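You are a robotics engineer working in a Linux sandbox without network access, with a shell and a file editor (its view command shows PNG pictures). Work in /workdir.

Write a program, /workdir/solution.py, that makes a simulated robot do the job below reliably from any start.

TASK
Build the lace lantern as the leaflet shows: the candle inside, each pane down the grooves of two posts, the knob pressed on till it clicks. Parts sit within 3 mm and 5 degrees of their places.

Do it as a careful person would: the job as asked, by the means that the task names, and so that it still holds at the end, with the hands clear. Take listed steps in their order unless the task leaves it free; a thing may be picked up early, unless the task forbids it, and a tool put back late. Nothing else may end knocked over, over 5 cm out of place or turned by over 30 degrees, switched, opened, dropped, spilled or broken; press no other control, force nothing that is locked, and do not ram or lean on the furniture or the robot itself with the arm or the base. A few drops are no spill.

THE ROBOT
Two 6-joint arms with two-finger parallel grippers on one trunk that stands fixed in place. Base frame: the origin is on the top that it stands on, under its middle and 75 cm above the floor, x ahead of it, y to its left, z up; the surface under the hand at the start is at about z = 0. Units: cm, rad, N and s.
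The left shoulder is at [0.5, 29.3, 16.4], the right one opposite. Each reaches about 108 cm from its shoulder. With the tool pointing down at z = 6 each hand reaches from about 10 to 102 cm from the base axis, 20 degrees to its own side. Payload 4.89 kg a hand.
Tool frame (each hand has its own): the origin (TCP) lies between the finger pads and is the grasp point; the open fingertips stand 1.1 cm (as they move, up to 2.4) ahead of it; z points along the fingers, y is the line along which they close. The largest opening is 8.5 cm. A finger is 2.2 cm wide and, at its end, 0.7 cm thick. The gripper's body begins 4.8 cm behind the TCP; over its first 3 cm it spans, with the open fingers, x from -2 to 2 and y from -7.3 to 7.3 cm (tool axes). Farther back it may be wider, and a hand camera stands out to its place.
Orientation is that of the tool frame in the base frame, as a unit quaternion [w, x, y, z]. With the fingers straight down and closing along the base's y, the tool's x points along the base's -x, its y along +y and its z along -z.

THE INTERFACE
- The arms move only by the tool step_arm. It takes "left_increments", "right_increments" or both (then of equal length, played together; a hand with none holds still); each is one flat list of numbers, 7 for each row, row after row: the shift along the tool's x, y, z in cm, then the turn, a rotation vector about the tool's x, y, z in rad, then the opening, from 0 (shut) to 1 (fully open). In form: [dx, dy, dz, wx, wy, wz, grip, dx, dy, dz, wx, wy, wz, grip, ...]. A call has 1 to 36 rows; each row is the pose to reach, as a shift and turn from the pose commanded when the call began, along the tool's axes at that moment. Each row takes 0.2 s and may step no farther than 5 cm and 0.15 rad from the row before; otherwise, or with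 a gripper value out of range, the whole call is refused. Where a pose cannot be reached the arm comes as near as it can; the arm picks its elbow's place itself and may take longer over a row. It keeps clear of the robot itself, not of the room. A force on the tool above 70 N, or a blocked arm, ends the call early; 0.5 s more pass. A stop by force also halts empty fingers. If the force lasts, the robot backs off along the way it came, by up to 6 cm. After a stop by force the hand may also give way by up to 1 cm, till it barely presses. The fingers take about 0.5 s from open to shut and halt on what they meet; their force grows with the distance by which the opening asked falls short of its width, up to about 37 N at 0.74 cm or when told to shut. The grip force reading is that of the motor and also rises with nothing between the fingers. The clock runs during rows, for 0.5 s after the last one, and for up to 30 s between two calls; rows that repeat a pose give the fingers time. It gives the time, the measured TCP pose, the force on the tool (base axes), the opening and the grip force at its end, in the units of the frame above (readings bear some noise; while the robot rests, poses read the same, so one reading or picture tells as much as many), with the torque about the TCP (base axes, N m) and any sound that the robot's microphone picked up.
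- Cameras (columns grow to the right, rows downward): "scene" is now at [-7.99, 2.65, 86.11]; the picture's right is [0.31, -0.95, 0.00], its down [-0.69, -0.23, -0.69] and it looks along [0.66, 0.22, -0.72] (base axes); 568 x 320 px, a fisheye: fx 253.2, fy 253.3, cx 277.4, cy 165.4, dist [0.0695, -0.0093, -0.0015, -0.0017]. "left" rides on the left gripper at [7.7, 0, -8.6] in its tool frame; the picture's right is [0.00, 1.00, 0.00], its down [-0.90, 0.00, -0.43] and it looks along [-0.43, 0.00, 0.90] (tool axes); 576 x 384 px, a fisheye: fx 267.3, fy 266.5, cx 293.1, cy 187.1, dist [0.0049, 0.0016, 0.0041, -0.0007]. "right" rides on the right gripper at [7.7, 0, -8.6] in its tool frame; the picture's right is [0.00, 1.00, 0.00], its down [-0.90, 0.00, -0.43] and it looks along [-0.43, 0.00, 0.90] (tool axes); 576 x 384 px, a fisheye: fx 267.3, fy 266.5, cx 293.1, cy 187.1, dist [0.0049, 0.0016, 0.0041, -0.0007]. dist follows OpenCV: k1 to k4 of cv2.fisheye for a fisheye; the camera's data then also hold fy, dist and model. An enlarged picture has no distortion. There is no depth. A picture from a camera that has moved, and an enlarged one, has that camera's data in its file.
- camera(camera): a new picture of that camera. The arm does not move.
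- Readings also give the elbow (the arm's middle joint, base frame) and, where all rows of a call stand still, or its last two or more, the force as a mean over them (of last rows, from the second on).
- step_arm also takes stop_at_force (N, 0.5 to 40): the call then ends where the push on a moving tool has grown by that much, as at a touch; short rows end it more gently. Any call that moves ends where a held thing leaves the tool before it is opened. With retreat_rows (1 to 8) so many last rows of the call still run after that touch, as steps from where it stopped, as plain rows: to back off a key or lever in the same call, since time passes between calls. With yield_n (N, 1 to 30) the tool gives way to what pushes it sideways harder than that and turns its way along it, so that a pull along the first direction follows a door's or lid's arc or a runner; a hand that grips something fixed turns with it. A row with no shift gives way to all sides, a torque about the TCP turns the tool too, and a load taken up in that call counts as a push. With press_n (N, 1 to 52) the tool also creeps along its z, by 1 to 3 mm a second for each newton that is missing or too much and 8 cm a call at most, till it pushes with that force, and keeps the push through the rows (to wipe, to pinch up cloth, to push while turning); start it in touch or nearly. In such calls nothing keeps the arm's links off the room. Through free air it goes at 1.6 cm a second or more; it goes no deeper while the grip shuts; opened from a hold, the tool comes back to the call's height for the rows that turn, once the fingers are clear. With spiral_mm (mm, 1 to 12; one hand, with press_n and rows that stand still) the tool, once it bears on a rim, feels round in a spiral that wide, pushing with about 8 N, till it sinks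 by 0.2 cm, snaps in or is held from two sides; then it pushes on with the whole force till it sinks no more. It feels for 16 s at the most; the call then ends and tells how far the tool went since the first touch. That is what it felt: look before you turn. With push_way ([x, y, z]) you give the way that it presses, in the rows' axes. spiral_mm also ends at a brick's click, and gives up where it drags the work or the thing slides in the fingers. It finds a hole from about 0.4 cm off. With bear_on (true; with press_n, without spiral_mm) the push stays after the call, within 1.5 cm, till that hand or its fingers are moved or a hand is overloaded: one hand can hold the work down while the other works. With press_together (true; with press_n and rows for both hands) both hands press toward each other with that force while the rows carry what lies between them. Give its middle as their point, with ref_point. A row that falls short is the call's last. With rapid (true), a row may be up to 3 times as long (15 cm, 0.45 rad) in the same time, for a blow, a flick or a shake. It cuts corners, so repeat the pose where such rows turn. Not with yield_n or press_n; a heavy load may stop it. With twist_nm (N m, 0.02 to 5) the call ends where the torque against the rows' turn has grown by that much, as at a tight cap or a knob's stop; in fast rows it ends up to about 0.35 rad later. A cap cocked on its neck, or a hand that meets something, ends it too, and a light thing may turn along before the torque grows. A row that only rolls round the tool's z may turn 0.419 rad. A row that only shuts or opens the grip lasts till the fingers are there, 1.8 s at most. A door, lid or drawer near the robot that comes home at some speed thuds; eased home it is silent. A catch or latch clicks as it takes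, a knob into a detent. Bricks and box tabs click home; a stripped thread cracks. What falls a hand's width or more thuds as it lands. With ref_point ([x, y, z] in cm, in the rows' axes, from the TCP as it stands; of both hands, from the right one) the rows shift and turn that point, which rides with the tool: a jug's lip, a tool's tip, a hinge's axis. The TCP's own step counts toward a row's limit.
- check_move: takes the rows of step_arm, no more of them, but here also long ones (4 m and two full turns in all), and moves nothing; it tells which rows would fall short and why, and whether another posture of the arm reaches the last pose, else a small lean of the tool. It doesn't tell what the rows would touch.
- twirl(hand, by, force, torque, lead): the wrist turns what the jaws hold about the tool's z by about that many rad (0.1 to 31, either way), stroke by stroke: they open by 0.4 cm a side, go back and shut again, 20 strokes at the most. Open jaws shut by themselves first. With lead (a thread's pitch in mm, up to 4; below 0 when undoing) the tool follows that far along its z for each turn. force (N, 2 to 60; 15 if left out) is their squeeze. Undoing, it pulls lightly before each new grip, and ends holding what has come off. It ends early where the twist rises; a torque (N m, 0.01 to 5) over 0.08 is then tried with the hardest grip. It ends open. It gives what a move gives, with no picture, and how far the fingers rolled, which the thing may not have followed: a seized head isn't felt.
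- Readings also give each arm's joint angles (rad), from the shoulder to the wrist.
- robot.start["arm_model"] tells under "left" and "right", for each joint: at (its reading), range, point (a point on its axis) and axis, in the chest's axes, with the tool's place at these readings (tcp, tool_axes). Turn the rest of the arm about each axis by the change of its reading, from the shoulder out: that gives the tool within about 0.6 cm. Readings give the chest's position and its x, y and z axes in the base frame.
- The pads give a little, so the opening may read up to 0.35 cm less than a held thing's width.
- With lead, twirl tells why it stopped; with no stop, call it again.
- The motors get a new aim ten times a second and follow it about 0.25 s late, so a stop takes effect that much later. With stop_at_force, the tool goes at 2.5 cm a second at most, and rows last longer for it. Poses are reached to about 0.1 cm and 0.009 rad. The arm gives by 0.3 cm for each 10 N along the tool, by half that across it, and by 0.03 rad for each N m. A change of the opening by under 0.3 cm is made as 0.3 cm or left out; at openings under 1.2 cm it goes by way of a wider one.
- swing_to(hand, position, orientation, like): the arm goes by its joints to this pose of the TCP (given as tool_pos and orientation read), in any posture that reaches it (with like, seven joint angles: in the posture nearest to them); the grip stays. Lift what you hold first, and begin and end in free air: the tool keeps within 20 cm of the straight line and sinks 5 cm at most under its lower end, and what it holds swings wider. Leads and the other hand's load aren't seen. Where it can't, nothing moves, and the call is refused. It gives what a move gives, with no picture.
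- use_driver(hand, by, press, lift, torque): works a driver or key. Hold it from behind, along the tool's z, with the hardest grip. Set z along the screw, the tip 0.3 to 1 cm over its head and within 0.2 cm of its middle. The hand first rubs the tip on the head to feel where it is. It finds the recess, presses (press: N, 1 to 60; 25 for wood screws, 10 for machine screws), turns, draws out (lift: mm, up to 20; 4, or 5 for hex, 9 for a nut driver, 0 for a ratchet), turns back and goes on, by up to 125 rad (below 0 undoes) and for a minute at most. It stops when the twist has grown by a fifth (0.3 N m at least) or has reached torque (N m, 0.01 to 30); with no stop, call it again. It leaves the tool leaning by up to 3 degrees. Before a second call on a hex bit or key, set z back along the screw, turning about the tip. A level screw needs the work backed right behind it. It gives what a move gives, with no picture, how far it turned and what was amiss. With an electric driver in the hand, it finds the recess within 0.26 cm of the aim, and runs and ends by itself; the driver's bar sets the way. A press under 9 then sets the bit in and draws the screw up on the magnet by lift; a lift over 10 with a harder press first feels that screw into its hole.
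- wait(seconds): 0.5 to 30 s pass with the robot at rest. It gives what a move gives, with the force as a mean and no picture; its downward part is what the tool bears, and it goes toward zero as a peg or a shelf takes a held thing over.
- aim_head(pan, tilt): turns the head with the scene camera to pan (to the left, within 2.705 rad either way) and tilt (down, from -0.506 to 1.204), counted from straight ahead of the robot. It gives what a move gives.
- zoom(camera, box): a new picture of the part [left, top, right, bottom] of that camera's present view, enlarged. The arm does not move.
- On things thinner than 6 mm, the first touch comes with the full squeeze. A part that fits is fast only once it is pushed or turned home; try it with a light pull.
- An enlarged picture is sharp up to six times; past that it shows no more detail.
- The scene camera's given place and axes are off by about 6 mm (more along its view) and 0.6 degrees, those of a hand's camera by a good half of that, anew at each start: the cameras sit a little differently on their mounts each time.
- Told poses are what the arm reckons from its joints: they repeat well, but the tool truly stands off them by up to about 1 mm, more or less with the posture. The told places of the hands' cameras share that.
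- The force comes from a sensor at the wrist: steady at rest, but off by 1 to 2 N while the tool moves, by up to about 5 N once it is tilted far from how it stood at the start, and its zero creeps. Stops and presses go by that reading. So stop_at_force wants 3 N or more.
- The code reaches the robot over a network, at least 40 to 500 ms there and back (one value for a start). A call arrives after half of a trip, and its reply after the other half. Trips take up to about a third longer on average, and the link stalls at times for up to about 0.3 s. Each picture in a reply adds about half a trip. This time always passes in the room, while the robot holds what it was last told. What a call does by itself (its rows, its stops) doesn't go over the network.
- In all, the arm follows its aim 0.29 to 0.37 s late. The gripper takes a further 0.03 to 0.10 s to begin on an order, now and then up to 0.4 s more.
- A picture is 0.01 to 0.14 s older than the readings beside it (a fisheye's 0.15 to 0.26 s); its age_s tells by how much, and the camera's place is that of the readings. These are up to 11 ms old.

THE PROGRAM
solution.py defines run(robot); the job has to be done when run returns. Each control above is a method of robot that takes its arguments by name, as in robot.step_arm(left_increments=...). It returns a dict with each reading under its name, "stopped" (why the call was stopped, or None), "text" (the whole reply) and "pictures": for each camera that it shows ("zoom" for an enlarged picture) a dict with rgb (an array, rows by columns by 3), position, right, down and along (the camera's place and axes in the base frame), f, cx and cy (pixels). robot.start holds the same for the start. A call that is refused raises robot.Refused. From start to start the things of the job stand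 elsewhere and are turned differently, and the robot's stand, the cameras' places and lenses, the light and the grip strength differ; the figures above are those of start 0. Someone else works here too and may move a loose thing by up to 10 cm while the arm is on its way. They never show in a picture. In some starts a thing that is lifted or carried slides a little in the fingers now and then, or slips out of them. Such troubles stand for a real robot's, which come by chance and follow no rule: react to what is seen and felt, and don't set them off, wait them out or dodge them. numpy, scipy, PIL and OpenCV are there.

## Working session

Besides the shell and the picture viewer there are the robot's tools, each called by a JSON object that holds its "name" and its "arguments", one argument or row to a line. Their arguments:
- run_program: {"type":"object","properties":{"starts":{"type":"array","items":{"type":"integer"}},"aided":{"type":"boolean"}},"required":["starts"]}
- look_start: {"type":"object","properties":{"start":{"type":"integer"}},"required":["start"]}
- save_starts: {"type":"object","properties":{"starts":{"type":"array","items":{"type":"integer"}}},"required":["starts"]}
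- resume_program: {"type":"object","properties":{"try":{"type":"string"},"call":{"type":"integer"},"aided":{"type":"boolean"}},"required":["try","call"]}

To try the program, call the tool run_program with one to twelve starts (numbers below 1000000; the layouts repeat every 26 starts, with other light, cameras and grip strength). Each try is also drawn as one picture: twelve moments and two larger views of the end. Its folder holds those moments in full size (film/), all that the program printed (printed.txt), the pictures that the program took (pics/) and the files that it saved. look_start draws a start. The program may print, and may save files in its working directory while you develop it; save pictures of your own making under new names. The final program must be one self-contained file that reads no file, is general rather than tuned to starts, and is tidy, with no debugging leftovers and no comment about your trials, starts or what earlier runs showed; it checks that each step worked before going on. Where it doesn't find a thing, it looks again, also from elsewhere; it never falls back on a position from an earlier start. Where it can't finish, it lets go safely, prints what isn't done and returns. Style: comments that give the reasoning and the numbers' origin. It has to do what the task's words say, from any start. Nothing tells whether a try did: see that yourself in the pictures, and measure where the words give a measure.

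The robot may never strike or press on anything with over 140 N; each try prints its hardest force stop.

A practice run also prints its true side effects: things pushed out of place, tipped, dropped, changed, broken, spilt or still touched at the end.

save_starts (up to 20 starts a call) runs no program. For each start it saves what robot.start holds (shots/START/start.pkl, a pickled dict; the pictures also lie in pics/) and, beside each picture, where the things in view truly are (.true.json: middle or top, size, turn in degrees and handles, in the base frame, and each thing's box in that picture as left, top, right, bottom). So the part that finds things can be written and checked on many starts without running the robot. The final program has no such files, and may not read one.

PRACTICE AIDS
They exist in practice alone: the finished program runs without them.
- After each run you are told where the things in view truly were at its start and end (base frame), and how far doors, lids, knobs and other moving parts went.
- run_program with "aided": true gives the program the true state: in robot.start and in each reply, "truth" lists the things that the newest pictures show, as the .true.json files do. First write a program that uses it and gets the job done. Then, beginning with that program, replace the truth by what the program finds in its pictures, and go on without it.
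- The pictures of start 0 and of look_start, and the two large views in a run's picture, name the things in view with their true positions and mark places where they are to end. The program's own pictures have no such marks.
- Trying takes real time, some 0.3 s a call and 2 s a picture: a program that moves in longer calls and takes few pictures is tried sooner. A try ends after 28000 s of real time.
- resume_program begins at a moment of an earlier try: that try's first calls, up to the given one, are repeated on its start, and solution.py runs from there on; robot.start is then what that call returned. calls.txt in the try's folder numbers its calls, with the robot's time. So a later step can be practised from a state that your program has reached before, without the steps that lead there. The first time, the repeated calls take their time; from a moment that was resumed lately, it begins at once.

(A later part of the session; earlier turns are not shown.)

```bash
cd /workdir/dev; ls -la; wc -l p*.py; cat build.sh; cat p0_head.py p1_geom.py p2_view.py
```

```text
total 332
drwxr-xr-x 2 agent agent  4096 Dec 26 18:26 .
drwxr-xr-x 7 agent agent  4096 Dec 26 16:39 ..
-rwxr-xr-x 1 agent agent   182 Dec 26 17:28 L.sh
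-rw-r--r-- 1 agent agent  2379 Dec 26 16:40 base.py
-rwxr-xr-x 1 agent agent   324 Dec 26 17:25 build.sh
-rw-r--r-- 1 agent agent   761 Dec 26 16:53 cal0.pkl
-rw-r--r-- 1 agent agent  1818 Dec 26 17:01 col1.py
-rw-r--r-- 1 agent agent  4334 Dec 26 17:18 corners.pkl
-rw-r--r-- 1 agent agent  2345 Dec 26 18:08 e1.py
-rw-r--r-- 1 agent agent   387 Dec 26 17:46 ed.py
-rw-r--r-- 1 agent agent   834 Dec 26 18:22 fing_fit.pkl
-rw-r--r-- 1 agent agent 85485 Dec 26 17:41 last_build.py
-rw-r--r-- 1 agent agent   997 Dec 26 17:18 lib.py
-rw-r--r-- 1 agent agent  1881 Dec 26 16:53 meas1.py
-rw-r--r-- 1 agent agent  1504 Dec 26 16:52 meas2.py
-rw-r--r-- 1 agent agent  3968 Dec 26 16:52 meas3.py
-rw-r--r-- 1 agent agent  3533 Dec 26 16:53 meas4.py
-rw-r--r-- 1 agent agent   656 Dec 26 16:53 meas5.py
-rw-r--r-- 1 agent agent  1234 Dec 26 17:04 meas6.py
-rw-r--r-- 1 agent agent   690 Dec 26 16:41 mont.py
-rw-r--r-- 1 agent agent    31 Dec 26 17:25 p0_head.py
-rw-r--r-- 1 agent agent  1638 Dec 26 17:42 p1_geom.py
-rw-r--r-- 1 agent agent 13220 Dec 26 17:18 p2_view.py
-rw-r--r-- 1 agent agent  8982 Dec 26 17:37 p3_parts.py
-rw-r--r-- 1 agent agent 11812 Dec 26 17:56 p4_reach.py
-rw-r--r-- 1 agent agent 10775 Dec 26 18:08 p5_find.py
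-rw-r--r-- 1 agent agent  9043 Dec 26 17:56 p6_arm.py
-rw-r--r-- 1 agent agent 12855 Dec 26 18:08 p7_room.py
-rw-r--r-- 1 agent agent 16161 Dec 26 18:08 p8_job.py
-rw-r--r-- 1 agent agent  4894 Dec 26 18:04 p9_debug.py
-rw-r--r-- 1 agent agent   571 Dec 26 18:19 slides.py
-rw-r--r-- 1 agent agent   479 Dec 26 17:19 t_col.py
-rw-r--r-- 1 agent agent   539 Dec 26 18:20 t_f0.py
-rw-r--r-- 1 agent agent  3797 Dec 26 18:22 t_f1.py
-rw-r--r-- 1 agent agent   672 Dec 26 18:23 t_f2.py
-rw-r--r-- 1 agent agent  1207 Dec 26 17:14 t_kin.py
-rw-r--r-- 1 agent agent  1271 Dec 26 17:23 t_plan.py
-rw-r--r-- 1 agent agent   603 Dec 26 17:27 t_seed.py
-rw-r--r-- 1 agent agent  3315 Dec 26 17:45 t_self.py
-rw-r--r-- 1 agent agent   504 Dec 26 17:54 t_x.py
-rw-r--r-- 1 agent agent  1340 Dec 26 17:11 truth.py
-rw-r--r-- 1 agent agent   968 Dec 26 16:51 util.py
-rw-r--r-- 1 agent agent  1210 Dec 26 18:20 x_fing.py
-rw-r--r-- 1 agent agent   538 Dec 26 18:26 x_jam.py
    1 p0_head.py
   65 p1_geom.py
  269 p2_view.py
  204 p3_parts.py
  209 p4_reach.py
  208 p5_find.py
  178 p6_arm.py
  247 p7_room.py
  331 p8_job.py
   92 p9_debug.py
 1804 total
#!/bin/bash
cd /workdir/dev
cat p0_head.py p1_geom.py p2_view.py p3_parts.py p4_reach.py p5_find.py p6_arm.py p7_room.py p8_job.py > /workdir/solution.py
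if [ "$1" != final ]; then cat p9_debug.py >> /workdir/solution.py; fi
python3 -c "import ast;ast.parse(open('/workdir/solution.py').read())"; wc -l /workdir/solution.py
"""Builds the lace lantern."""
import itertools

import cv2
import numpy as np
from numpy.linalg import inv as inverse
from scipy.spatial.transform import Rotation

# --------------------------------------------------------------------------
# Poses: 4 x 4 matrices, in cm
# --------------------------------------------------------------------------

UP = np.array([0.0, 0.0, 1.0])
QUARTER = np.pi / 2


def pose(position=(0, 0, 0), turn=(0, 0, 0)):
    """The pose at a position, turned by a rotation vector."""
    T = np.eye(4)
    angle = np.linalg.norm(turn)
    if angle > 0:
        T[:3, :3] = cv2.Rodrigues(np.asarray(turn, float))[0]
    T[:3, 3] = position
    return T


def level(x, y, z, yaw=0.0):
    return pose((x, y, z), (0, 0, yaw))


def carry(T, points):
    return np.asarray(points, float) @ T[:3, :3].T + T[:3, 3]


def shifted(T, shift):
    result = T.copy()
    result[:3, 3] += shift
    return result


def turn_of(T):
    return Rotation.from_matrix(T[:3, :3]).as_rotvec()


def yaw_of(T):
    return np.arctan2(T[1, 0], T[0, 0])


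def tilt_of(T):
    return np.arccos(np.clip(T[2, 2], -1, 1))


def wrap(angle, period=2 * np.pi):
    return (angle + period / 2) % period - period / 2


def unit(vectors):
    vectors = np.asarray(vectors, float)
    return vectors / np.maximum(np.linalg.norm(vectors, axis=-1, keepdims=True), 1e-12)


def fingers_down(position, yaw, lean=0.0):
    """Tool pose with the fingers down; its camera is on the side opposite to the heading `yaw`.

    A positive lean turns the fingers, about their closing line, toward the camera's side."""
    return level(*position, yaw) @ pose(turn=(0, np.pi + lean, 0))


# --------------------------------------------------------------------------
# Pictures
# --------------------------------------------------------------------------

class View:
    """A picture with its camera. `told` is the camera's pose as the robot gives it."""

    def __init__(self, picture, mount=np.eye(4)):
        self.rgb = np.asarray(picture["rgb"])
        self.told = np.eye(4)
        axes = np.column_stack([picture["right"], picture["down"], picture["along"]])
        left, _, right = np.linalg.svd(axes)
        self.told[:3, :3], self.told[:3, 3] = left @ right, picture["position"]
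        self.focal = np.array([picture["f"], picture.get("fy", picture["f"])], float)
        self.centre = np.array([picture["cx"], picture["cy"]], float)
        self.fisheye = np.asarray(picture["dist"]) if picture.get("model") == "fisheye" else None
        self.size = np.array(self.rgb.shape[1::-1])
        self.smooth = cv2.GaussianBlur(self.rgb.astype(np.float32), (0, 0), 0.8)
        self.screens, self.table = [], None
        self.remount(mount)

    def remount(self, mount):
        self.camera = self.told @ mount
        self.eye = self.camera[:3, 3]

    def project(self, points):
        local = (np.asarray(points, float) - self.eye) @ self.camera[:3, :3]
        if self.fisheye is None:
            scale = 1 / np.maximum(local[..., 2], 1e-3)
        else:
            radius = np.maximum(np.hypot(local[..., 0], local[..., 1]), 1e-9)
            angle = np.minimum(np.arctan2(radius, local[..., 2]), 1.45)
            scale = self.bent(angle) / radius
        return local[..., :2] * scale[..., None] * self.focal + self.centre

    def bent(self, angle):
        k, square = self.fisheye, angle * angle
        return angle * (1 + square * (k[0] + square * (k[1] + square * (k[2] + square * k[3]))))

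    def rays(self, pixels):
        flat = (np.asarray(pixels, float) - self.centre) / self.focal
        if self.fisheye is not None:
            radius = np.maximum(np.linalg.norm(flat, axis=-1), 1e-9)
            angles = np.linspace(0, 1.45, 300)
            flat = flat * (np.tan(np.interp(radius, self.bent(angles), angles)) / radius)[..., None]
        return unit(np.concatenate([flat, np.ones_like(flat[..., :1])], -1) @ self.camera[:3, :3].T)

    def on_plane(self, pixels, height):
        rays = self.rays(pixels)
        return self.eye + rays * ((height - self.eye[2]) / np.minimum(rays[..., 2], -1e-3))[..., None]

    def holds(self, pixels, border=2):
        return np.all((pixels >= border) & (pixels <= self.size - 1 - border), axis=-1)

    def pixels_per_cm(self, point):
        return self.focal[0] / np.linalg.norm(point - self.eye)

    def shows(self, points, screens=(), grow=0.03):
        """Which points lie in the picture with neither the robot nor one of `screens` before them."""
        shown = self.holds(self.project(points), 3)
        if self.fisheye is not None:
            shown &= unit(points - self.eye) @ self.camera[:3, 2] > 0.55      # the lens's circle ends at 1 rad
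        for screen in [*self.screens, *screens]:
            shown[shown] = ~screen.hides(points[shown], self.eye, grow)
        return shown

    def colour(self, name):
        """Where the picture has a colour class. Ratios to the table top's colour cancel the camera's cast."""
        red, green, blue = np.moveaxis(np.log(self.smooth + 4), 2, 0)
        warm, cold = red - green - self.table[0], blue - green - self.table[1]
        return {"wood": (np.abs(warm) < 0.1) & (np.abs(cold) < 0.12) & (green > np.log(35)),
                "pale": (warm < -0.11) & (warm > -0.38) & (cold > -0.05) & (green > np.log(95)),
                "mint": (warm < -0.37) & (green > np.log(50)) & (cold < 0.32),
                "gold": (cold < -0.22) & (warm < 0.25) & (green > np.log(35)),
                "red": (warm + cold > 0.12) & (warm > -0.08) & (green > np.log(30))}[name]


def sample(image, pixels):
    """Bilinear samples of an image at an array of pixels of any shape."""
    flat = np.asarray(pixels, np.float32).reshape(-1, 2)
    padded = np.zeros((-(-max(len(flat), 1) // 1024) * 1024, 2), np.float32)
    padded[:len(flat)] = flat
    values = cv2.remap(image, padded.reshape(-1, 1024, 2), None, cv2.INTER_LINEAR,
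                       borderMode=cv2.BORDER_REPLICATE)
    return values.reshape((-1,) + image.shape[2:])[:len(flat)].reshape(pixels.shape[:-1] + image.shape[2:])


# --------------------------------------------------------------------------
# Shapes: the edges a part shows and the solids that hide things behind them
# --------------------------------------------------------------------------

class Solid:
    """A convex solid, normals . x <= offsets."""

    def __init__(self, normals, offsets):
        self.normals, self.offsets = np.asarray(normals, float), np.asarray(offsets, float)

    @staticmethod
    def box(low, high):
        return Solid(np.vstack([np.eye(3), -np.eye(3)]), np.r_[high, -np.asarray(low, float)])

    @staticmethod
    def taper(sides, radius0, z0, radius1, z1):
        """A frustum about z; the radii reach to the middles of its sides."""
        angles = 2 * np.pi * np.arange(sides) / sides
        slope = (radius1 - radius0) / (z1 - z0)
        normals = np.c_[np.cos(angles), np.sin(angles), np.full(sides, -slope)] / np.hypot(1, slope)
        offsets = np.full(sides, (radius0 - slope * z0) / np.hypot(1, slope))
        return Solid(np.vstack([normals, UP, -UP]), np.r_[offsets, z1, -z0])

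    def moved(self, T):
        normals = self.normals @ T[:3, :3].T
        return Solid(normals, self.offsets + normals @ T[:3, 3])

    def hides(self, points, eye, grow=0.0):
        """Whether the lines from the points to the eye pass through the solid."""
        room = self.offsets + grow - points @ self.normals.T
        rate = (eye - points) @ self.normals.T
        when = room / np.where(np.abs(rate) < 1e-9, 1e-9, rate)
        enter = np.where(rate < 0, when, 0).max(-1)
        leave = np.where(rate >= 0, when, 1).min(-1)
        return np.maximum(enter, 0) < np.minimum(leave, 1)


class Balls:
    """Spheres that hide things, for the robot's own links."""

    def __init__(self, middles, radii):
        self.middles, self.radii = middles, radii

    def hides(self, points, eye, grow=0.0):
        sight, middles = points - eye, self.middles - eye
        length = np.linalg.norm(sight, axis=1, keepdims=True)
        along = np.clip(sight / length @ middles.T, 0, None)
        nearest = np.minimum(along, length)
        gap = np.sum(middles ** 2, 1) - along ** 2 + (along - nearest) ** 2
        return np.any(gap < (self.radii + grow) ** 2, axis=1)


class Shape:
    def __init__(self):
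        self.points, self.tangents = np.zeros((0, 3)), np.zeros((0, 3))
        self.barrels, self.solids = [], []

    def line(self, start, end, step):
        """An edge, sampled away from its ends, where other edges disturb the picture."""
        start, end = np.asarray(start, float), np.asarray(end, float)
        count = max(2, int(round(np.linalg.norm(end - start) / step)))
        share = (np.arange(count) + 1) / (count + 1)
        self.add(start + share[:, None] * (end - start), np.tile(unit(end - start), (count, 1)))

    def loop(self, corners, step):
        for start, end in zip(corners, np.roll(corners, -1, axis=0)):
            self.line(start, end, step)

    def ring(self, radius, z, count, x=0.0, y=0.0):
        angles = 2 * np.pi * np.arange(count) / count
        cos, sin = np.cos(angles), np.sin(angles)
        self.add(np.c_[x + radius * cos, y + radius * sin, np.full(count, z)], np.c_[-sin, cos, 0 * cos])

    def barrel(self, radius0, z0, radius1, z1, count):
        """A round wall about z: its outline depends on where it is seen from."""
        self.barrels.append((radius0, z0, radius1, z1, count))
        self.solids.append(Solid.taper(20, radius0 * 0.985, z0, radius1 * 0.985, z1))

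    def add(self, points, tangents):
        self.points = np.vstack([self.points, points])
        self.tangents = np.vstack([self.tangents, tangents])

    def edges(self, eye):
        """Edge points and directions that the shape itself leaves in view of an eye in its frame."""
        points, tangents = [self.points], [self.tangents]
        for radius0, z0, radius1, z1, count in self.barrels:
            at_eye = radius0 + (radius1 - radius0) * (eye[2] - z0) / (z1 - z0)
            distance = np.hypot(eye[0], eye[1])
            if abs(at_eye) < distance:
                share = (np.arange(count) + 1) / (count + 1)
                for side in (-1, 1):
                    angle = np.arctan2(eye[1], eye[0]) + side * np.arccos(at_eye / distance)
                    way = np.array([np.cos(angle), np.sin(angle), 0])
                    start, end = radius0 * way + z0 * UP, radius1 * way + z1 * UP
                    points.append(start + share[:, None] * (end - start))
                    tangents.append(np.tile(unit(end - start), (count, 1)))
        points, tangents = np.vstack(points), np.vstack(tangents)
        hidden = np.zeros(len(points), bool)
        for solid in self.solids:
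            hidden |= solid.hides(points, eye, -0.01)
        return points[~hidden], tangents[~hidden]


def square(half, z, x=0.0, y=0.0):
    return np.array([[x + half, y + half, z], [x - half, y + half, z],
                     [x - half, y - half, z], [x + half, y - half, z]])


# --------------------------------------------------------------------------
# Fitting a shape's edges to pictures
# --------------------------------------------------------------------------

def outline(view, shape, T, screens):
    """A shape's edge points in view, their pixels, the edges' directions there, and the share in view."""
    points, tangents = shape.edges(carry(inverse(T), view.eye))
    world = carry(T, points)
    pixels = view.project(world)
    along = view.project(carry(T, points + 0.01 * tangents)) - pixels
    shown = view.shows(world, screens)
    # Edges seen nearly end on have no direction in the picture.
    keep = shown & (np.linalg.norm(along, axis=1) > 0.001 * view.pixels_per_cm(T[:3, 3]))
    return points[keep], pixels[keep], unit(along[keep]), shown.mean()


class Match:
    """For each edge point of a shape in view, the picture's edges across it within `reach` px."""

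    def __init__(self, view, shape, T, reach, screens=()):
        self.view = view
        self.points, self.pixels, along, self.share = outline(view, shape, T, screens)
        self.normals = np.c_[-along[:, 1], along[:, 0]]
        steps = np.arange(-np.ceil(reach) - 2, np.ceil(reach) + 2.1, 1.0)
        across = self.pixels[:, None] + steps[:, None] * self.normals[:, None]
        profile = sum(sample(view.smooth, across + slide * along[:, None]) for slide in (-1.5, 0, 1.5)) / 3
        slope = np.linalg.norm(profile[:, 2:] - profile[:, :-2], axis=2) / 2
        before, middle, after = slope[:, :-2], slope[:, 1:-1], slope[:, 2:]
        peak = (middle >= before) & (middle > after) & (middle > FAINTEST_EDGE)
        self.offsets = steps[2:-2] + 0.5 * (before - after) / np.minimum(before - 2 * middle + after, -1e-6) * peak
        self.strength = np.where(peak, middle / (middle + CLEAR_EDGE), 0)

    def shift(self, T):
        """How far, across the edges, the points have moved in the picture at another pose."""
        return np.sum((self.view.project(carry(T, self.points)) - self.pixels) * self.normals, axis=1)

    def misfit(self, T, spread):
        """Distance to each point's likeliest edge, and the weight that this pairing deserves."""
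        gaps = self.shift(T)[:, None] - self.offsets
        likely = self.strength / (1 + (gaps / spread) ** 2) ** 2
        best = np.arange(len(gaps)), likely.argmax(axis=1)
        return gaps[best], likely[best]


FAINTEST_EDGE = 2.0     # grey levels per px; grain and wood pattern mostly stay below this
CLEAR_EDGE = 6.0        # an edge this steep gets half of the full weight


def settle(matches, place, start, slack, spread, rounds=6):
    """Gauss-Newton on the numbers x, with a prior of width `slack` about 0.

    place(x) gives the shape's pose for every match. Returns x and its covariance."""
    x, slack = np.array(start, float), np.asarray(slack, float)
    free = np.flatnonzero(slack > 0)
    for _ in range(rounds):
        poses = place(x)
        pairs = [m.misfit(T, spread) for m, T in zip(matches, poses)]
        gaps, weights = (np.concatenate(column) for column in zip(*pairs))
        here = np.concatenate([m.shift(T) for m, T in zip(matches, poses)])
        columns = []
        for index in free:
            nudged = x.copy()
            nudged[index] += 1e-4
            columns.append((np.concatenate([m.shift(T) for m, T in zip(matches, place(nudged))]) - here) / 1e-4)
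        J = np.column_stack(columns)
        weights = weights / spread ** 2
        information = J.T @ (J * weights[:, None]) + np.diag(slack[free] ** -2.0)
        x[free] -= np.linalg.solve(information, J.T @ (weights * gaps) + x[free] / slack[free] ** 2)
    place(x)
    doubt = np.zeros(len(x))
    doubt[free] = np.sqrt(np.diag(np.linalg.inv(information)))
    return x, doubt
```

```bash
cd /workdir/dev; cat p3_parts.py p4_reach.py
```

```text
# --------------------------------------------------------------------------
# The kit. Sizes are in cm, measured in enlarged pictures of the parts. Each
# part's frame has its origin in the middle of its underside, with z up.
# --------------------------------------------------------------------------

PITCH = 5.2             # sockets, panes and frame holes lie this far from the lantern's axis
BASE_TOP = 2.2
POST_TOP = 14.2         # over the table, with the post in its socket


def circle(radius, z, count=12):
    angles = 2 * np.pi * (np.arange(count) + 0.5) / count
    return np.c_[radius * np.cos(angles), radius * np.sin(angles), np.full(count, z)]


def base_shape():
    shape = Shape()
    shape.loop(square(7.5, BASE_TOP), 0.5)
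    for x, y, _ in square(PITCH, 0):
        shape.loop(square(0.615, BASE_TOP - 0.11, x, y), 0.4)       # throat, under the chamfer
    shape.solids.append(Solid.box([-7.5, -7.5, 0], [7.5, 7.5, BASE_TOP - 0.12]))
    return shape


def cup_shape():
    shape = Shape()
    shape.ring(2.4, 1.7, 48)
    shape.ring(2.1, 1.7, 16)
    shape.ring(2.4, 0.0, 24)
    shape.barrel(2.4, 0.0, 2.4, 1.7, 3)
    return shape


def candle_shape():
    shape = Shape()
    shape.ring(1.9, 4.4, 40)
    shape.ring(1.9, 0.0, 24)
    shape.barrel(1.9, 0.0, 1.9, 4.4, 8)
    shape.barrel(0.45, 5.1, 0.08, 6.4, 3)                           # the flame
    return shape


def post_shape():
    """The grooves face +x and +y: 0.4 wide, 0.5 deep, flaring to 0.77 at the top."""
    shape = Shape()
    half, mouth, floor, foot, top = 0.9, 0.385, 0.4, 1.5, 13.5
    outline = [(-half, -half), (half, -half), (half, -mouth), (floor, -mouth), (floor, mouth), (half, mouth),
               (half, half), (mouth, half), (mouth, floor), (-mouth, floor), (-mouth, half), (-half, half)]
    shape.loop(np.array([(x, y, top) for x, y in outline]), 0.2)
    shape.loop(square(half, foot), 0.4)
    for corner in square(half, foot):
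        shape.line(corner, corner + (top - foot) * UP, 1.0)
    for side in (-0.2, 0.2):
        shape.line((half, side, foot), (half, side, top - 0.7), 1.5)
        shape.line((side, half, foot), (side, half, top - 0.7), 1.5)
    shape.solids += [Solid.box([-half, -half, foot], [half, half, top]), Solid.taper(8, 0.37, top, 0.25, 14.6)]
    return shape


def pane_shape():
    shape = Shape()
    half, thick, top, bevel = 4.75, 0.15, 11.95, 0.35
    for y in (-thick, thick):
        shape.line((bevel - half, y, top), (half - bevel, y, top), 0.45)
        for x in (-half, half):
            shape.line((x, y, bevel), (x, y, top - bevel), 1.0)
    for side in (-1, 1):
        for x, z in ((half - bevel, top), (half, top - bevel), (half, bevel)):
            shape.line((side * x, -thick, z), (side * x, thick, z), 0.1)
    shape.solids += [Solid.box([-half, -thick, bevel], [half, thick, top - bevel]),
                     Solid.box([bevel - half, -thick, 0], [half - bevel, thick, top])]
    return shape


def frame_shape():
    shape = Shape()
    shape.loop(square(6.5, 1.2), 0.6)
    shape.loop(square(3.9, 1.2), 0.6)
    shape.loop(square(6.5, 0.0), 1.5)
    for quarter in range(4):
        turned = level(0, 0, 0, quarter * QUARTER)
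        shape.ring(0.62, 1.2, 6, *carry(turned, (PITCH, PITCH, 0))[:2])
        shape.solids.append(Solid.box([3.9, -6.5, 0], [6.5, 6.5, 1.2]).moved(turned))
    return shape


def roof_shape():
    """A plug 0.9 tall under the eaves fits the frame's window; the collar carries the knob's pin."""
    shape = Shape()
    shape.loop(square(6.0, 1.3), 0.5)
    shape.loop(square(6.0, 0.9), 1.5)
    for eave, ridge in zip(square(6.0, 1.3), square(1.6, 4.1)):
        shape.line(eave, ridge, 1.2)
    shape.ring(1.3, 6.0, 20)
    shape.barrel(1.3, 4.1, 1.3, 6.0, 3)
    shape.barrel(0.3, 6.0, 0.3, 6.8, 2)
    shape.solids += [Solid.taper(4, 6.0, 0.9, 6.0, 1.3), Solid.taper(4, 6.0, 1.3, 1.6, 4.1)]
    return shape


def knob_shape():
    shape = Shape()
    shape.ring(1.38, 2.6, 36)
    shape.ring(1.38, 1.4, 36)
    shape.ring(0.8, 0.0, 12)
    shape.barrel(1.38, 1.4, 1.38, 2.6, 4)
    shape.barrel(1.38, 2.6, 0.53, 3.13, 2)
    shape.barrel(0.8, 0.0, 0.8, 1.4, 3)
    return shape


def holder_shape(half_x, half_y, height):
    shape = Shape()
    shape.loop(square(1, height) * (half_x, half_y, 1), 1.0)
    shape.solids.append(Solid.box([-half_x, -half_y, 0], [half_x, half_y, height]))
    return shape


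LEAFLET_FACE = pose((0, -9.8, 0.5), (np.radians(60), 0, 0))         # an A3 sheet leaning back on a stand


def leaflet_shape():
    shape = Shape()
    shape.loop(carry(LEAFLET_FACE, [(-21, 0, 0), (21, 0, 0), (21, 30, 0), (-21, 30, 0)]), 1.2)
    shape.solids.append(Solid.box([-21, 0, -0.3], [21, 30, 0]).moved(LEAFLET_FACE))
    return shape


def block(low, high, T=np.eye(4)):
    """A box for clearance checks: its middle's pose and its half sizes."""
    low, high = np.asarray(low, float), np.asarray(high, float)
    return T @ pose((low + high) / 2), (high - low) / 2


def column(half, z0, z1):
    return block((-half, -half, z0), (half, half, z1))


class Kind:
    """What is known of one kind of thing.

    colour: its colour class; period: the yaw after which it looks the same (0 if round);
    skin: points on it that show that colour; halo: points just off it, which don't;
    blocks: boxes around it; holds: the kind and the poses of the parts that stand in it."""

    def __init__(self, name, shape, colour, period, skin, halo, blocks, holds=(None, ())):
        self.name, self.shape, self.colour, self.period = name, shape, colour, period
        self.skin, self.halo = np.reshape(skin, (-1, 3)), np.reshape(halo, (-1, 3))
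        self.blocks, self.holds = blocks, holds
        # Points at most 2.5 cm apart that fill its boxes.
        self.points = np.vstack([carry(T, list(itertools.product(*(np.linspace(-h, h, 2 + int(h / 1.25)) for h in half))))
                                 for T, half in blocks])
        self.height = self.points[:, 2].max()


class Piece:
    """One thing on the table. A part has its `slot` once it is built in."""

    def __init__(self, kind, T):
        self.kind, self.T, self.slot, self.holder = kind, T, None, None

    def solids(self):
        return [solid.moved(self.T) for solid in self.kind.shape.solids]

    def blocks(self):
        return [(self.T @ T, half) for T, half in self.kind.blocks]

    def points(self):
        return carry(self.T, self.kind.points)


BASE = Kind("base", base_shape(), "pale", QUARTER,
            np.vstack([circle(4.0, 2.2, 8), square(6.7, 2.2), circle(6.7, 2.2, 12)]),
            np.vstack([circle(11.5, 2.2), square(9, 2.2)]), [column(7.5, 0, 2.2)])
CUP = Kind("cup", cup_shape(), "gold", 0, np.vstack([circle(2.1, 1.7), circle(1, 1, 4)]), circle(3.9, 1.0),
           [column(2.4, 0, 1.7)])
CANDLE = Kind("candle", candle_shape(), "pale", 0, np.vstack([circle(1.4, 4.4, 8), circle(1.2, 2, 6)]),
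              circle(3.8, 2.5), [column(1.9, 0, 4.4), column(0.5, 4.4, 6.4)])
POST = Kind("post", post_shape(), "mint", QUARTER, [(0, 0, z) for z in (4, 6.5, 9, 11.5)], [],
            [column(0.9, 1.5, 13.5), column(0.6, 0, 14.65)])
PANE = Kind("pane", pane_shape(), "red", np.pi,
            [(x, 0, z) for x in (-4.2, 0, 4.2) for z in (10.6, 11.5)] + [(-4.2, 0, 6), (4.2, 0, 6)], [],
            [block((-4.75, -0.15, 0), (4.75, 0.15, 11.95))])
FRAME = Kind("frame", frame_shape(), "mint", QUARTER,
             [carry(level(0, 0, 0, k * QUARTER), [(5.2, y, 1.2) for y in (-3.6, -1.2, 1.2, 3.6)]) for k in range(4)],
             np.vstack([circle(2.5, 1.2, 6), circle(10, 1.2, 8)]),
             [block((3.9, -6.5, 0), (6.5, 6.5, 1.2), level(0, 0, 0, k * QUARTER)) for k in range(4)])
ROOF = Kind("roof", roof_shape(), "pale", QUARTER,
            np.vstack([circle(3.0, 3.0, 6), circle(5.2, 1.7, 8), square(5.2, 1.7)]),
            np.vstack([circle(9.5, 1.3), square(7.2, 1.3)]),
            [column(6.0, 0, 2.0), column(4.9, 0, 3.0), column(3.3, 0, 3.6), column(2.4, 0, 4.1),
             column(1.3, 0, 6.0), column(0.3, 0, 7.0)])
KNOB = Kind("knob", knob_shape(), "gold", 0, np.vstack([circle(1.0, 2.2, 8), circle(0.4, 2.8, 3)]), circle(2.8, 1.8),
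            [column(0.8, 0, 1.4), column(1.4, 1.4, 3.13)])
BOARD = Kind("post board", holder_shape(6, 6, 2.2), "mint", QUARTER, [], [(0, 0, 7), *circle(7.5, 7, 8)],
             [column(6, 0, 2.2)], (POST, [level(x, y, 0.7) for x, y, _ in square(3, 0)]))
RACK = Kind("pane rack", holder_shape(4, 9, 3), "red", np.pi, [], square(1, 11.5) * (6.5, 8, 1),
            [block((-4, -9, 0), (4, 9, 3))], (PANE, [level(0, y, 0.6) for y in (-6.75, -2.25, 2.25, 6.75)]))
LEAFLET = Kind("leaflet", leaflet_shape(), "pale", 2 * np.pi,
               carry(LEAFLET_FACE, [(x, y, 0) for x in (-19, -9, 0, 9, 19) for y in (2, 10, 26)]),
               [(x, -13, 0) for x in (-18, -9, 0, 9, 18)] + [(-24, -8, 0), (24, -8, 0)],
               [block((-21, 0, -4), (21, 30, 0), LEAFLET_FACE), block((-21, 2, 0), (21, 10, 22))])


# --------------------------------------------------------------------------
# Reach and clearance. The controller doesn't keep the arms off the room, so
# every move is first tried on this model. Lengths follow the robot's arm_model.
# --------------------------------------------------------------------------

UPPER_ARM, FOREARM, WRIST, HAND = 42.5, 39.2, 10.0, 24.2
SHOULDER_IN, ELBOW_IN, WRIST_IN = 13.8, 0.7, 13.4       # sideways offsets, toward the trunk
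SHOULDER_SWEEP = 21.8                                   # the shoulder's cap circles this far out
# The joints' ranges less a reserve, and short of the stretched elbow and the folded wrist.
JOINT_LOW = np.array([-2.9, -1.0, 0.3, -1.1, 0.35, -2.95])
JOINT_HIGH = np.array([2.9, 1.9, 2.8, 4.7, 2.79, 2.95])
LINK_RADII = np.array([6.0, 5.5, 6.0, 4.3, 4.3, 4.3, 4.3])
LINK_SPHERES = (4, 8, 4, 9, 4, 3, 5)
FULL_OPENING = 8.52
LINK_MARGIN = 1.2       # covers the links' estimated thickness and a first sighting's error
SELF_MARGIN = 3.2       # as much as check_move wants between the open hand and its own arm
TRAVEL_MARGIN = 2.0     # the hand lags its aim at speed and cuts corners by about 1 cm


def fingertip(width):
    """How far the tips stand ahead of the TCP: they swing on links 5.7 cm long."""
    return 2.4 - 5.7 * (1 - np.sqrt(1 - (width / 11.4 - 0.1) ** 2))


def hand_spheres(*widths):
    """Rows of x, y, z, radius in the tool frame: the camera, then pads and finger links at these openings."""
    spheres = [(7.7, 0, -10.0, 2.8), (4.5, 0, -12.0, 2.8)]
    for width, side in itertools.product(widths, (-1, 1)):
        tip, half = fingertip(width), width / 2
        spheres += [(x, side * (half + radius), tip - back, radius)
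                    for x in (-0.65, 0.65) for back, radius in ((0.45, 0.45), (1.7, 0.5), (3.0, 0.65))]
        spheres += [(0, side * (half + 1.6), tip - 5.2, 1.7), (0, side * (4.2 + 0.15 * width), -7.0, 2.1)]
    return np.array(spheres)


class Boxes:
    """Obstacles: boxes, each with a pose, half sizes and a rounding radius."""

    def __init__(self, blocks):
        self.axes = np.hstack([b[0][:3, :3] for b in blocks]).astype(np.float32)
        self.middles = np.concatenate([b[0][:3, 3] @ b[0][:3, :3] for b in blocks]).astype(np.float32)
        self.halves = np.concatenate([b[1] for b in blocks]).astype(np.float32)
        self.roundings = np.array([b[2] if len(b) > 2 else 0 for b in blocks], np.float32)

    def distances(self, points):
        outside = np.abs(points.reshape(-1, 3).astype(np.float32) @ self.axes - self.middles) - self.halves
        outside = np.maximum(outside, 0) ** 2
        distances = np.sqrt(outside[:, 0::3] + outside[:, 1::3] + outside[:, 2::3]) - self.roundings
        return distances.reshape(points.shape[:-1] + (-1,))


def rod(start, end, radius):
    along = unit(end - start)
    across = unit(np.cross(along, np.eye(3)[np.abs(along).argmin()]))
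    T = pose((start + end) / 2)
    T[:3, :3] = np.column_stack([across, np.cross(along, across), along])
    return T, np.array([0, 0, np.linalg.norm(end - start) / 2]), radius


def between(T0, T1, count):
    """Poses on the straight way from one pose to another, both included."""
    turn, shift = turn_of(inverse(T0) @ T1), T1[:3, 3] - T0[:3, 3]
    return np.array([shifted(T0 @ pose(turn=share * turn), share * shift) for share in np.linspace(0, 1, count)])


class Linkage:
    """One arm's six joints, in the posture that it starts in: elbow up, hand below the wrist."""

    def __init__(self, side, root):
        self.side, self.root = side, np.asarray(root, float)
        self.foot = rod(self.root * (1, 1, 0), self.root + UP, 7.0)

    def plane(self, heading):
        cos, sin = np.cos(heading), np.sin(heading)
        return np.stack([cos, sin, 0 * cos], -1), self.side * np.stack([-sin, cos, 0 * cos], -1)

    def joints(self, poses):
        """Joint rows for tool poses, or None if one is out of reach."""
        poses = np.reshape(poses, (-1, 4, 4))
        x, z = poses[:, :3, 0], poses[:, :3, 2]
        wrist = poses[:, :3, 3] - HAND * z - self.root
        radius = np.hypot(wrist[:, 0], wrist[:, 1])
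        if radius.min() < WRIST_IN:
            return None
        heading = np.arctan2(wrist[:, 1], wrist[:, 0]) - self.side * np.arcsin(WRIST_IN / radius)
        ahead, inward = self.plane(heading)
        link = unit(self.side * np.cross(z, inward))
        out, up = np.sum((wrist - WRIST * link) * ahead, 1), wrist[:, 2] - WRIST * link[:, 2]
        elbow = np.arccos(np.clip((out ** 2 + up ** 2 - UPPER_ARM ** 2 - FOREARM ** 2) / (2 * UPPER_ARM * FOREARM), -1, 1))
        lean = np.arctan2(out, up) - np.arctan2(FOREARM * np.sin(elbow), UPPER_ARM + FOREARM * np.cos(elbow))
        dip = np.arctan2(-link[:, 2], np.sum(link * ahead, 1))
        roll = self.side * np.arctan2(np.sum(np.cross(x, link) * z, 1), -np.sum(link * x, 1))
        q = np.column_stack([wrap(self.side * heading), lean, elbow, lean + elbow - dip,
                             np.arccos(np.clip(np.sum(z * inward, 1), -1, 1)), roll])
        return q if self.sound(q) and np.abs(np.diff(q, axis=0)).max(initial=0) < 1.5 else None

    @staticmethod
    def sound(q):
        """Whether joint rows keep within their ranges and the wrist well ahead of the shoulder's axis:
        over that axis, the controller may flip the arm into another posture."""
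        _, lean, elbow, pitch = np.reshape(q, (-1, 6)).T[:4]
        ahead = UPPER_ARM * np.sin(lean) + FOREARM * np.sin(lean + elbow) + WRIST * np.cos(lean + elbow - pitch)
        return np.all((q >= JOINT_LOW) & (q <= JOINT_HIGH)) and ahead.min() > 10

    def chain(self, q):
        """Tool poses for joint rows, and the two ends of each link."""
        turn, lean, elbow, pitch, swivel, roll = np.reshape(q, (-1, 6)).T[:, :, None]
        ahead, inward = self.plane(self.side * turn[:, 0])
        knee = self.root + UPPER_ARM * (np.sin(lean) * ahead + np.cos(lean) * UP)
        cuff = knee + FOREARM * (np.sin(lean + elbow) * ahead + np.cos(lean + elbow) * UP)
        dip = lean + elbow - pitch
        link = np.cos(dip) * ahead - np.sin(dip) * UP
        z = np.cos(swivel) * inward - np.sin(swivel) * (np.sin(dip) * ahead + np.cos(dip) * UP)
        x = -np.cos(roll) * link - self.side * np.sin(roll) * np.cross(z, link)
        wrist = cuff + WRIST_IN * inward + WRIST * link
        poses = np.tile(np.eye(4), (len(z), 1, 1))
        poses[:, :3] = np.stack([x, np.cross(z, x), z, wrist + HAND * z], -1)
        cap = (SHOULDER_SWEEP - LINK_RADII[0]) * inward
        links = [(self.root + 0 * cap, self.root + cap), (self.root + SHOULDER_IN * inward, knee + SHOULDER_IN * inward),
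                 (knee + cap, knee), (knee + ELBOW_IN * inward, cuff + ELBOW_IN * inward),
                 (cuff - inward, cuff + WRIST_IN * inward), (wrist - (WRIST + 2.5) * link, wrist),
                 (wrist - 3 * z, wrist + (HAND - 10) * z)]
        return poses, np.array(links)

    def spheres(self, q, hand):
        """Middles (for each joint row) and radii of the spheres that fill the links and `hand`."""
        poses, links = self.chain(q)
        middles = [start[:, None] + np.linspace(0, 1, count)[:, None] * (end - start)[:, None]
                   for (start, end), count in zip(links, LINK_SPHERES)]
        middles.append(hand[:, :3] @ poses[:, :3, :3].transpose(0, 2, 1) + poses[:, None, :3, 3])
        return np.concatenate(middles, 1), np.r_[np.repeat(LINK_RADII, LINK_SPHERES), hand[:, 3]]

    def blocks(self, q):
        """The arm as an obstacle."""
        (T,), links = self.chain(q)
        return ([rod(start[0], end[0], radius) for (start, end), radius in zip(links, LINK_RADII)] +
                [block((-2, -7.3, -8), (2, 7.3, 2.4), T), block((0, -2.8, -14), (10.5, 2.8, -7), T)])


class Clearance:
    """How an arm fits among obstacles, with its hand opened to `widths` and the points `load` in it."""

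    def __init__(self, linkage, blocks, widths, margin, load=np.zeros((0, 3))):
        self.linkage, self.boxes, self.foot = linkage, Boxes(blocks), Boxes([linkage.foot])
        real = np.vstack([hand_spheres(*widths), np.c_[load, np.zeros(len(load))]])
        # The controller reckons with wide open fingers, so their spheres follow; they only count against the arm.
        self.hand = np.vstack([real, hand_spheres(FULL_OPENING)[2:]])
        self.bulky = sum(LINK_SPHERES) + 2                          # links and camera, before the fingers
        self.wanted = np.r_[np.full(self.bulky, max(LINK_MARGIN, margin - 0.5)), np.full(len(real) - 2, margin),
                            np.full(len(self.hand) - len(real), -99)]

    def spare(self, q):
        """For each joint row, the room beyond the margin between each sphere and each obstacle."""
        middles, radii = self.linkage.spheres(q, self.hand)
        room = self.boxes.distances(middles) - (radii + self.wanted)[:, None]
        # From the last link on, the arm can also meet its own foot, shoulder and upper arm.
        inner, outer = sum(LINK_SPHERES[:2]), sum(LINK_SPHERES[:-1])
        own = np.linalg.norm(middles[:, outer:, None] - middles[:, None, :inner], axis=3) - radii[:inner]
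        own = np.concatenate([own, self.foot.distances(middles[:, outer:])], 2).min(2) - radii[outer:] - SELF_MARGIN
        return np.dstack([room, np.pad(own, ((0, 0), (outer, 0)), constant_values=99)])

    def rating(self, poses):
        """What it costs to work at these poses, and their joint rows: tight spots and joints near their ends count."""
        q = self.linkage.joints(poses)
        if q is None:
            return np.inf, None
        spare = self.spare(q).min(axis=(0, 2))
        room = spare[:self.bulky].min()
        if spare[self.bulky:].min() < 0 or room < -0.6:
            return np.inf, None
        strain = np.maximum(0.3 - np.minimum(q - JOINT_LOW, JOINT_HIGH - q).min(0), 0).sum()
        return max(2 - room, 0) ** 2 + 6 * strain, q

    def route(self, start, goal, detours=60):
        """Legs of joint rows from one posture to another, or None.

        Where either end is closer to a thing than the margin, the way may be just as close to it."""
        allowed = np.minimum(self.spare(np.array([start, goal])).min(0), 0) - 0.1

        def clear(leg):
            return leg is not None and self.linkage.sound(leg[1:] if len(leg) > 1 else leg) and np.all(self.spare(leg) >= allowed)

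        def swing(q0, q1):
            return np.linspace(q0, q1, 2 + int(np.abs(q1 - q0) @ (25, 20, 15, 8, 8, 4)))

        def rise(q, height):
            (T,), _ = self.linkage.chain(q)
            climb = height - T[2, 3]
            return q[None] if climb < 0.5 else self.linkage.joints(between(T, shifted(T, climb * UP), 2 + int(climb / 2)))

        ends = []
        for height in (0, 14, 20, 26, 31, 36, 42, 48):
            first, last = rise(start, height), rise(goal, height)
            if clear(first) and clear(last):
                ends.append((first, last))
                if clear(swing(first[-1], last[-1])):
                    return [first, swing(first[-1], last[-1]), last[::-1]]
        chance = np.random.default_rng(0)
        for attempt in range(detours if ends else 0):
            first, last = ends[chance.integers(len(ends))]
            # A stop somewhere between the ends, with the hand drawn in or raised.
            via = first[-1] + chance.uniform(-0.2, 1.2, 6) * (last[-1] - first[-1])
            bend = chance.uniform(-0.6, 0.3), chance.uniform(-0.5, 0.5)
            via = np.clip(via + (0, bend[0], bend[1], sum(bend), 0, 0), JOINT_LOW, JOINT_HIGH)
            if clear(via[None]) and clear(swing(first[-1], via)) and clear(swing(via, last[-1])):
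                return [first, swing(first[-1], via), swing(via, last[-1]), last[::-1]]
        return None
```

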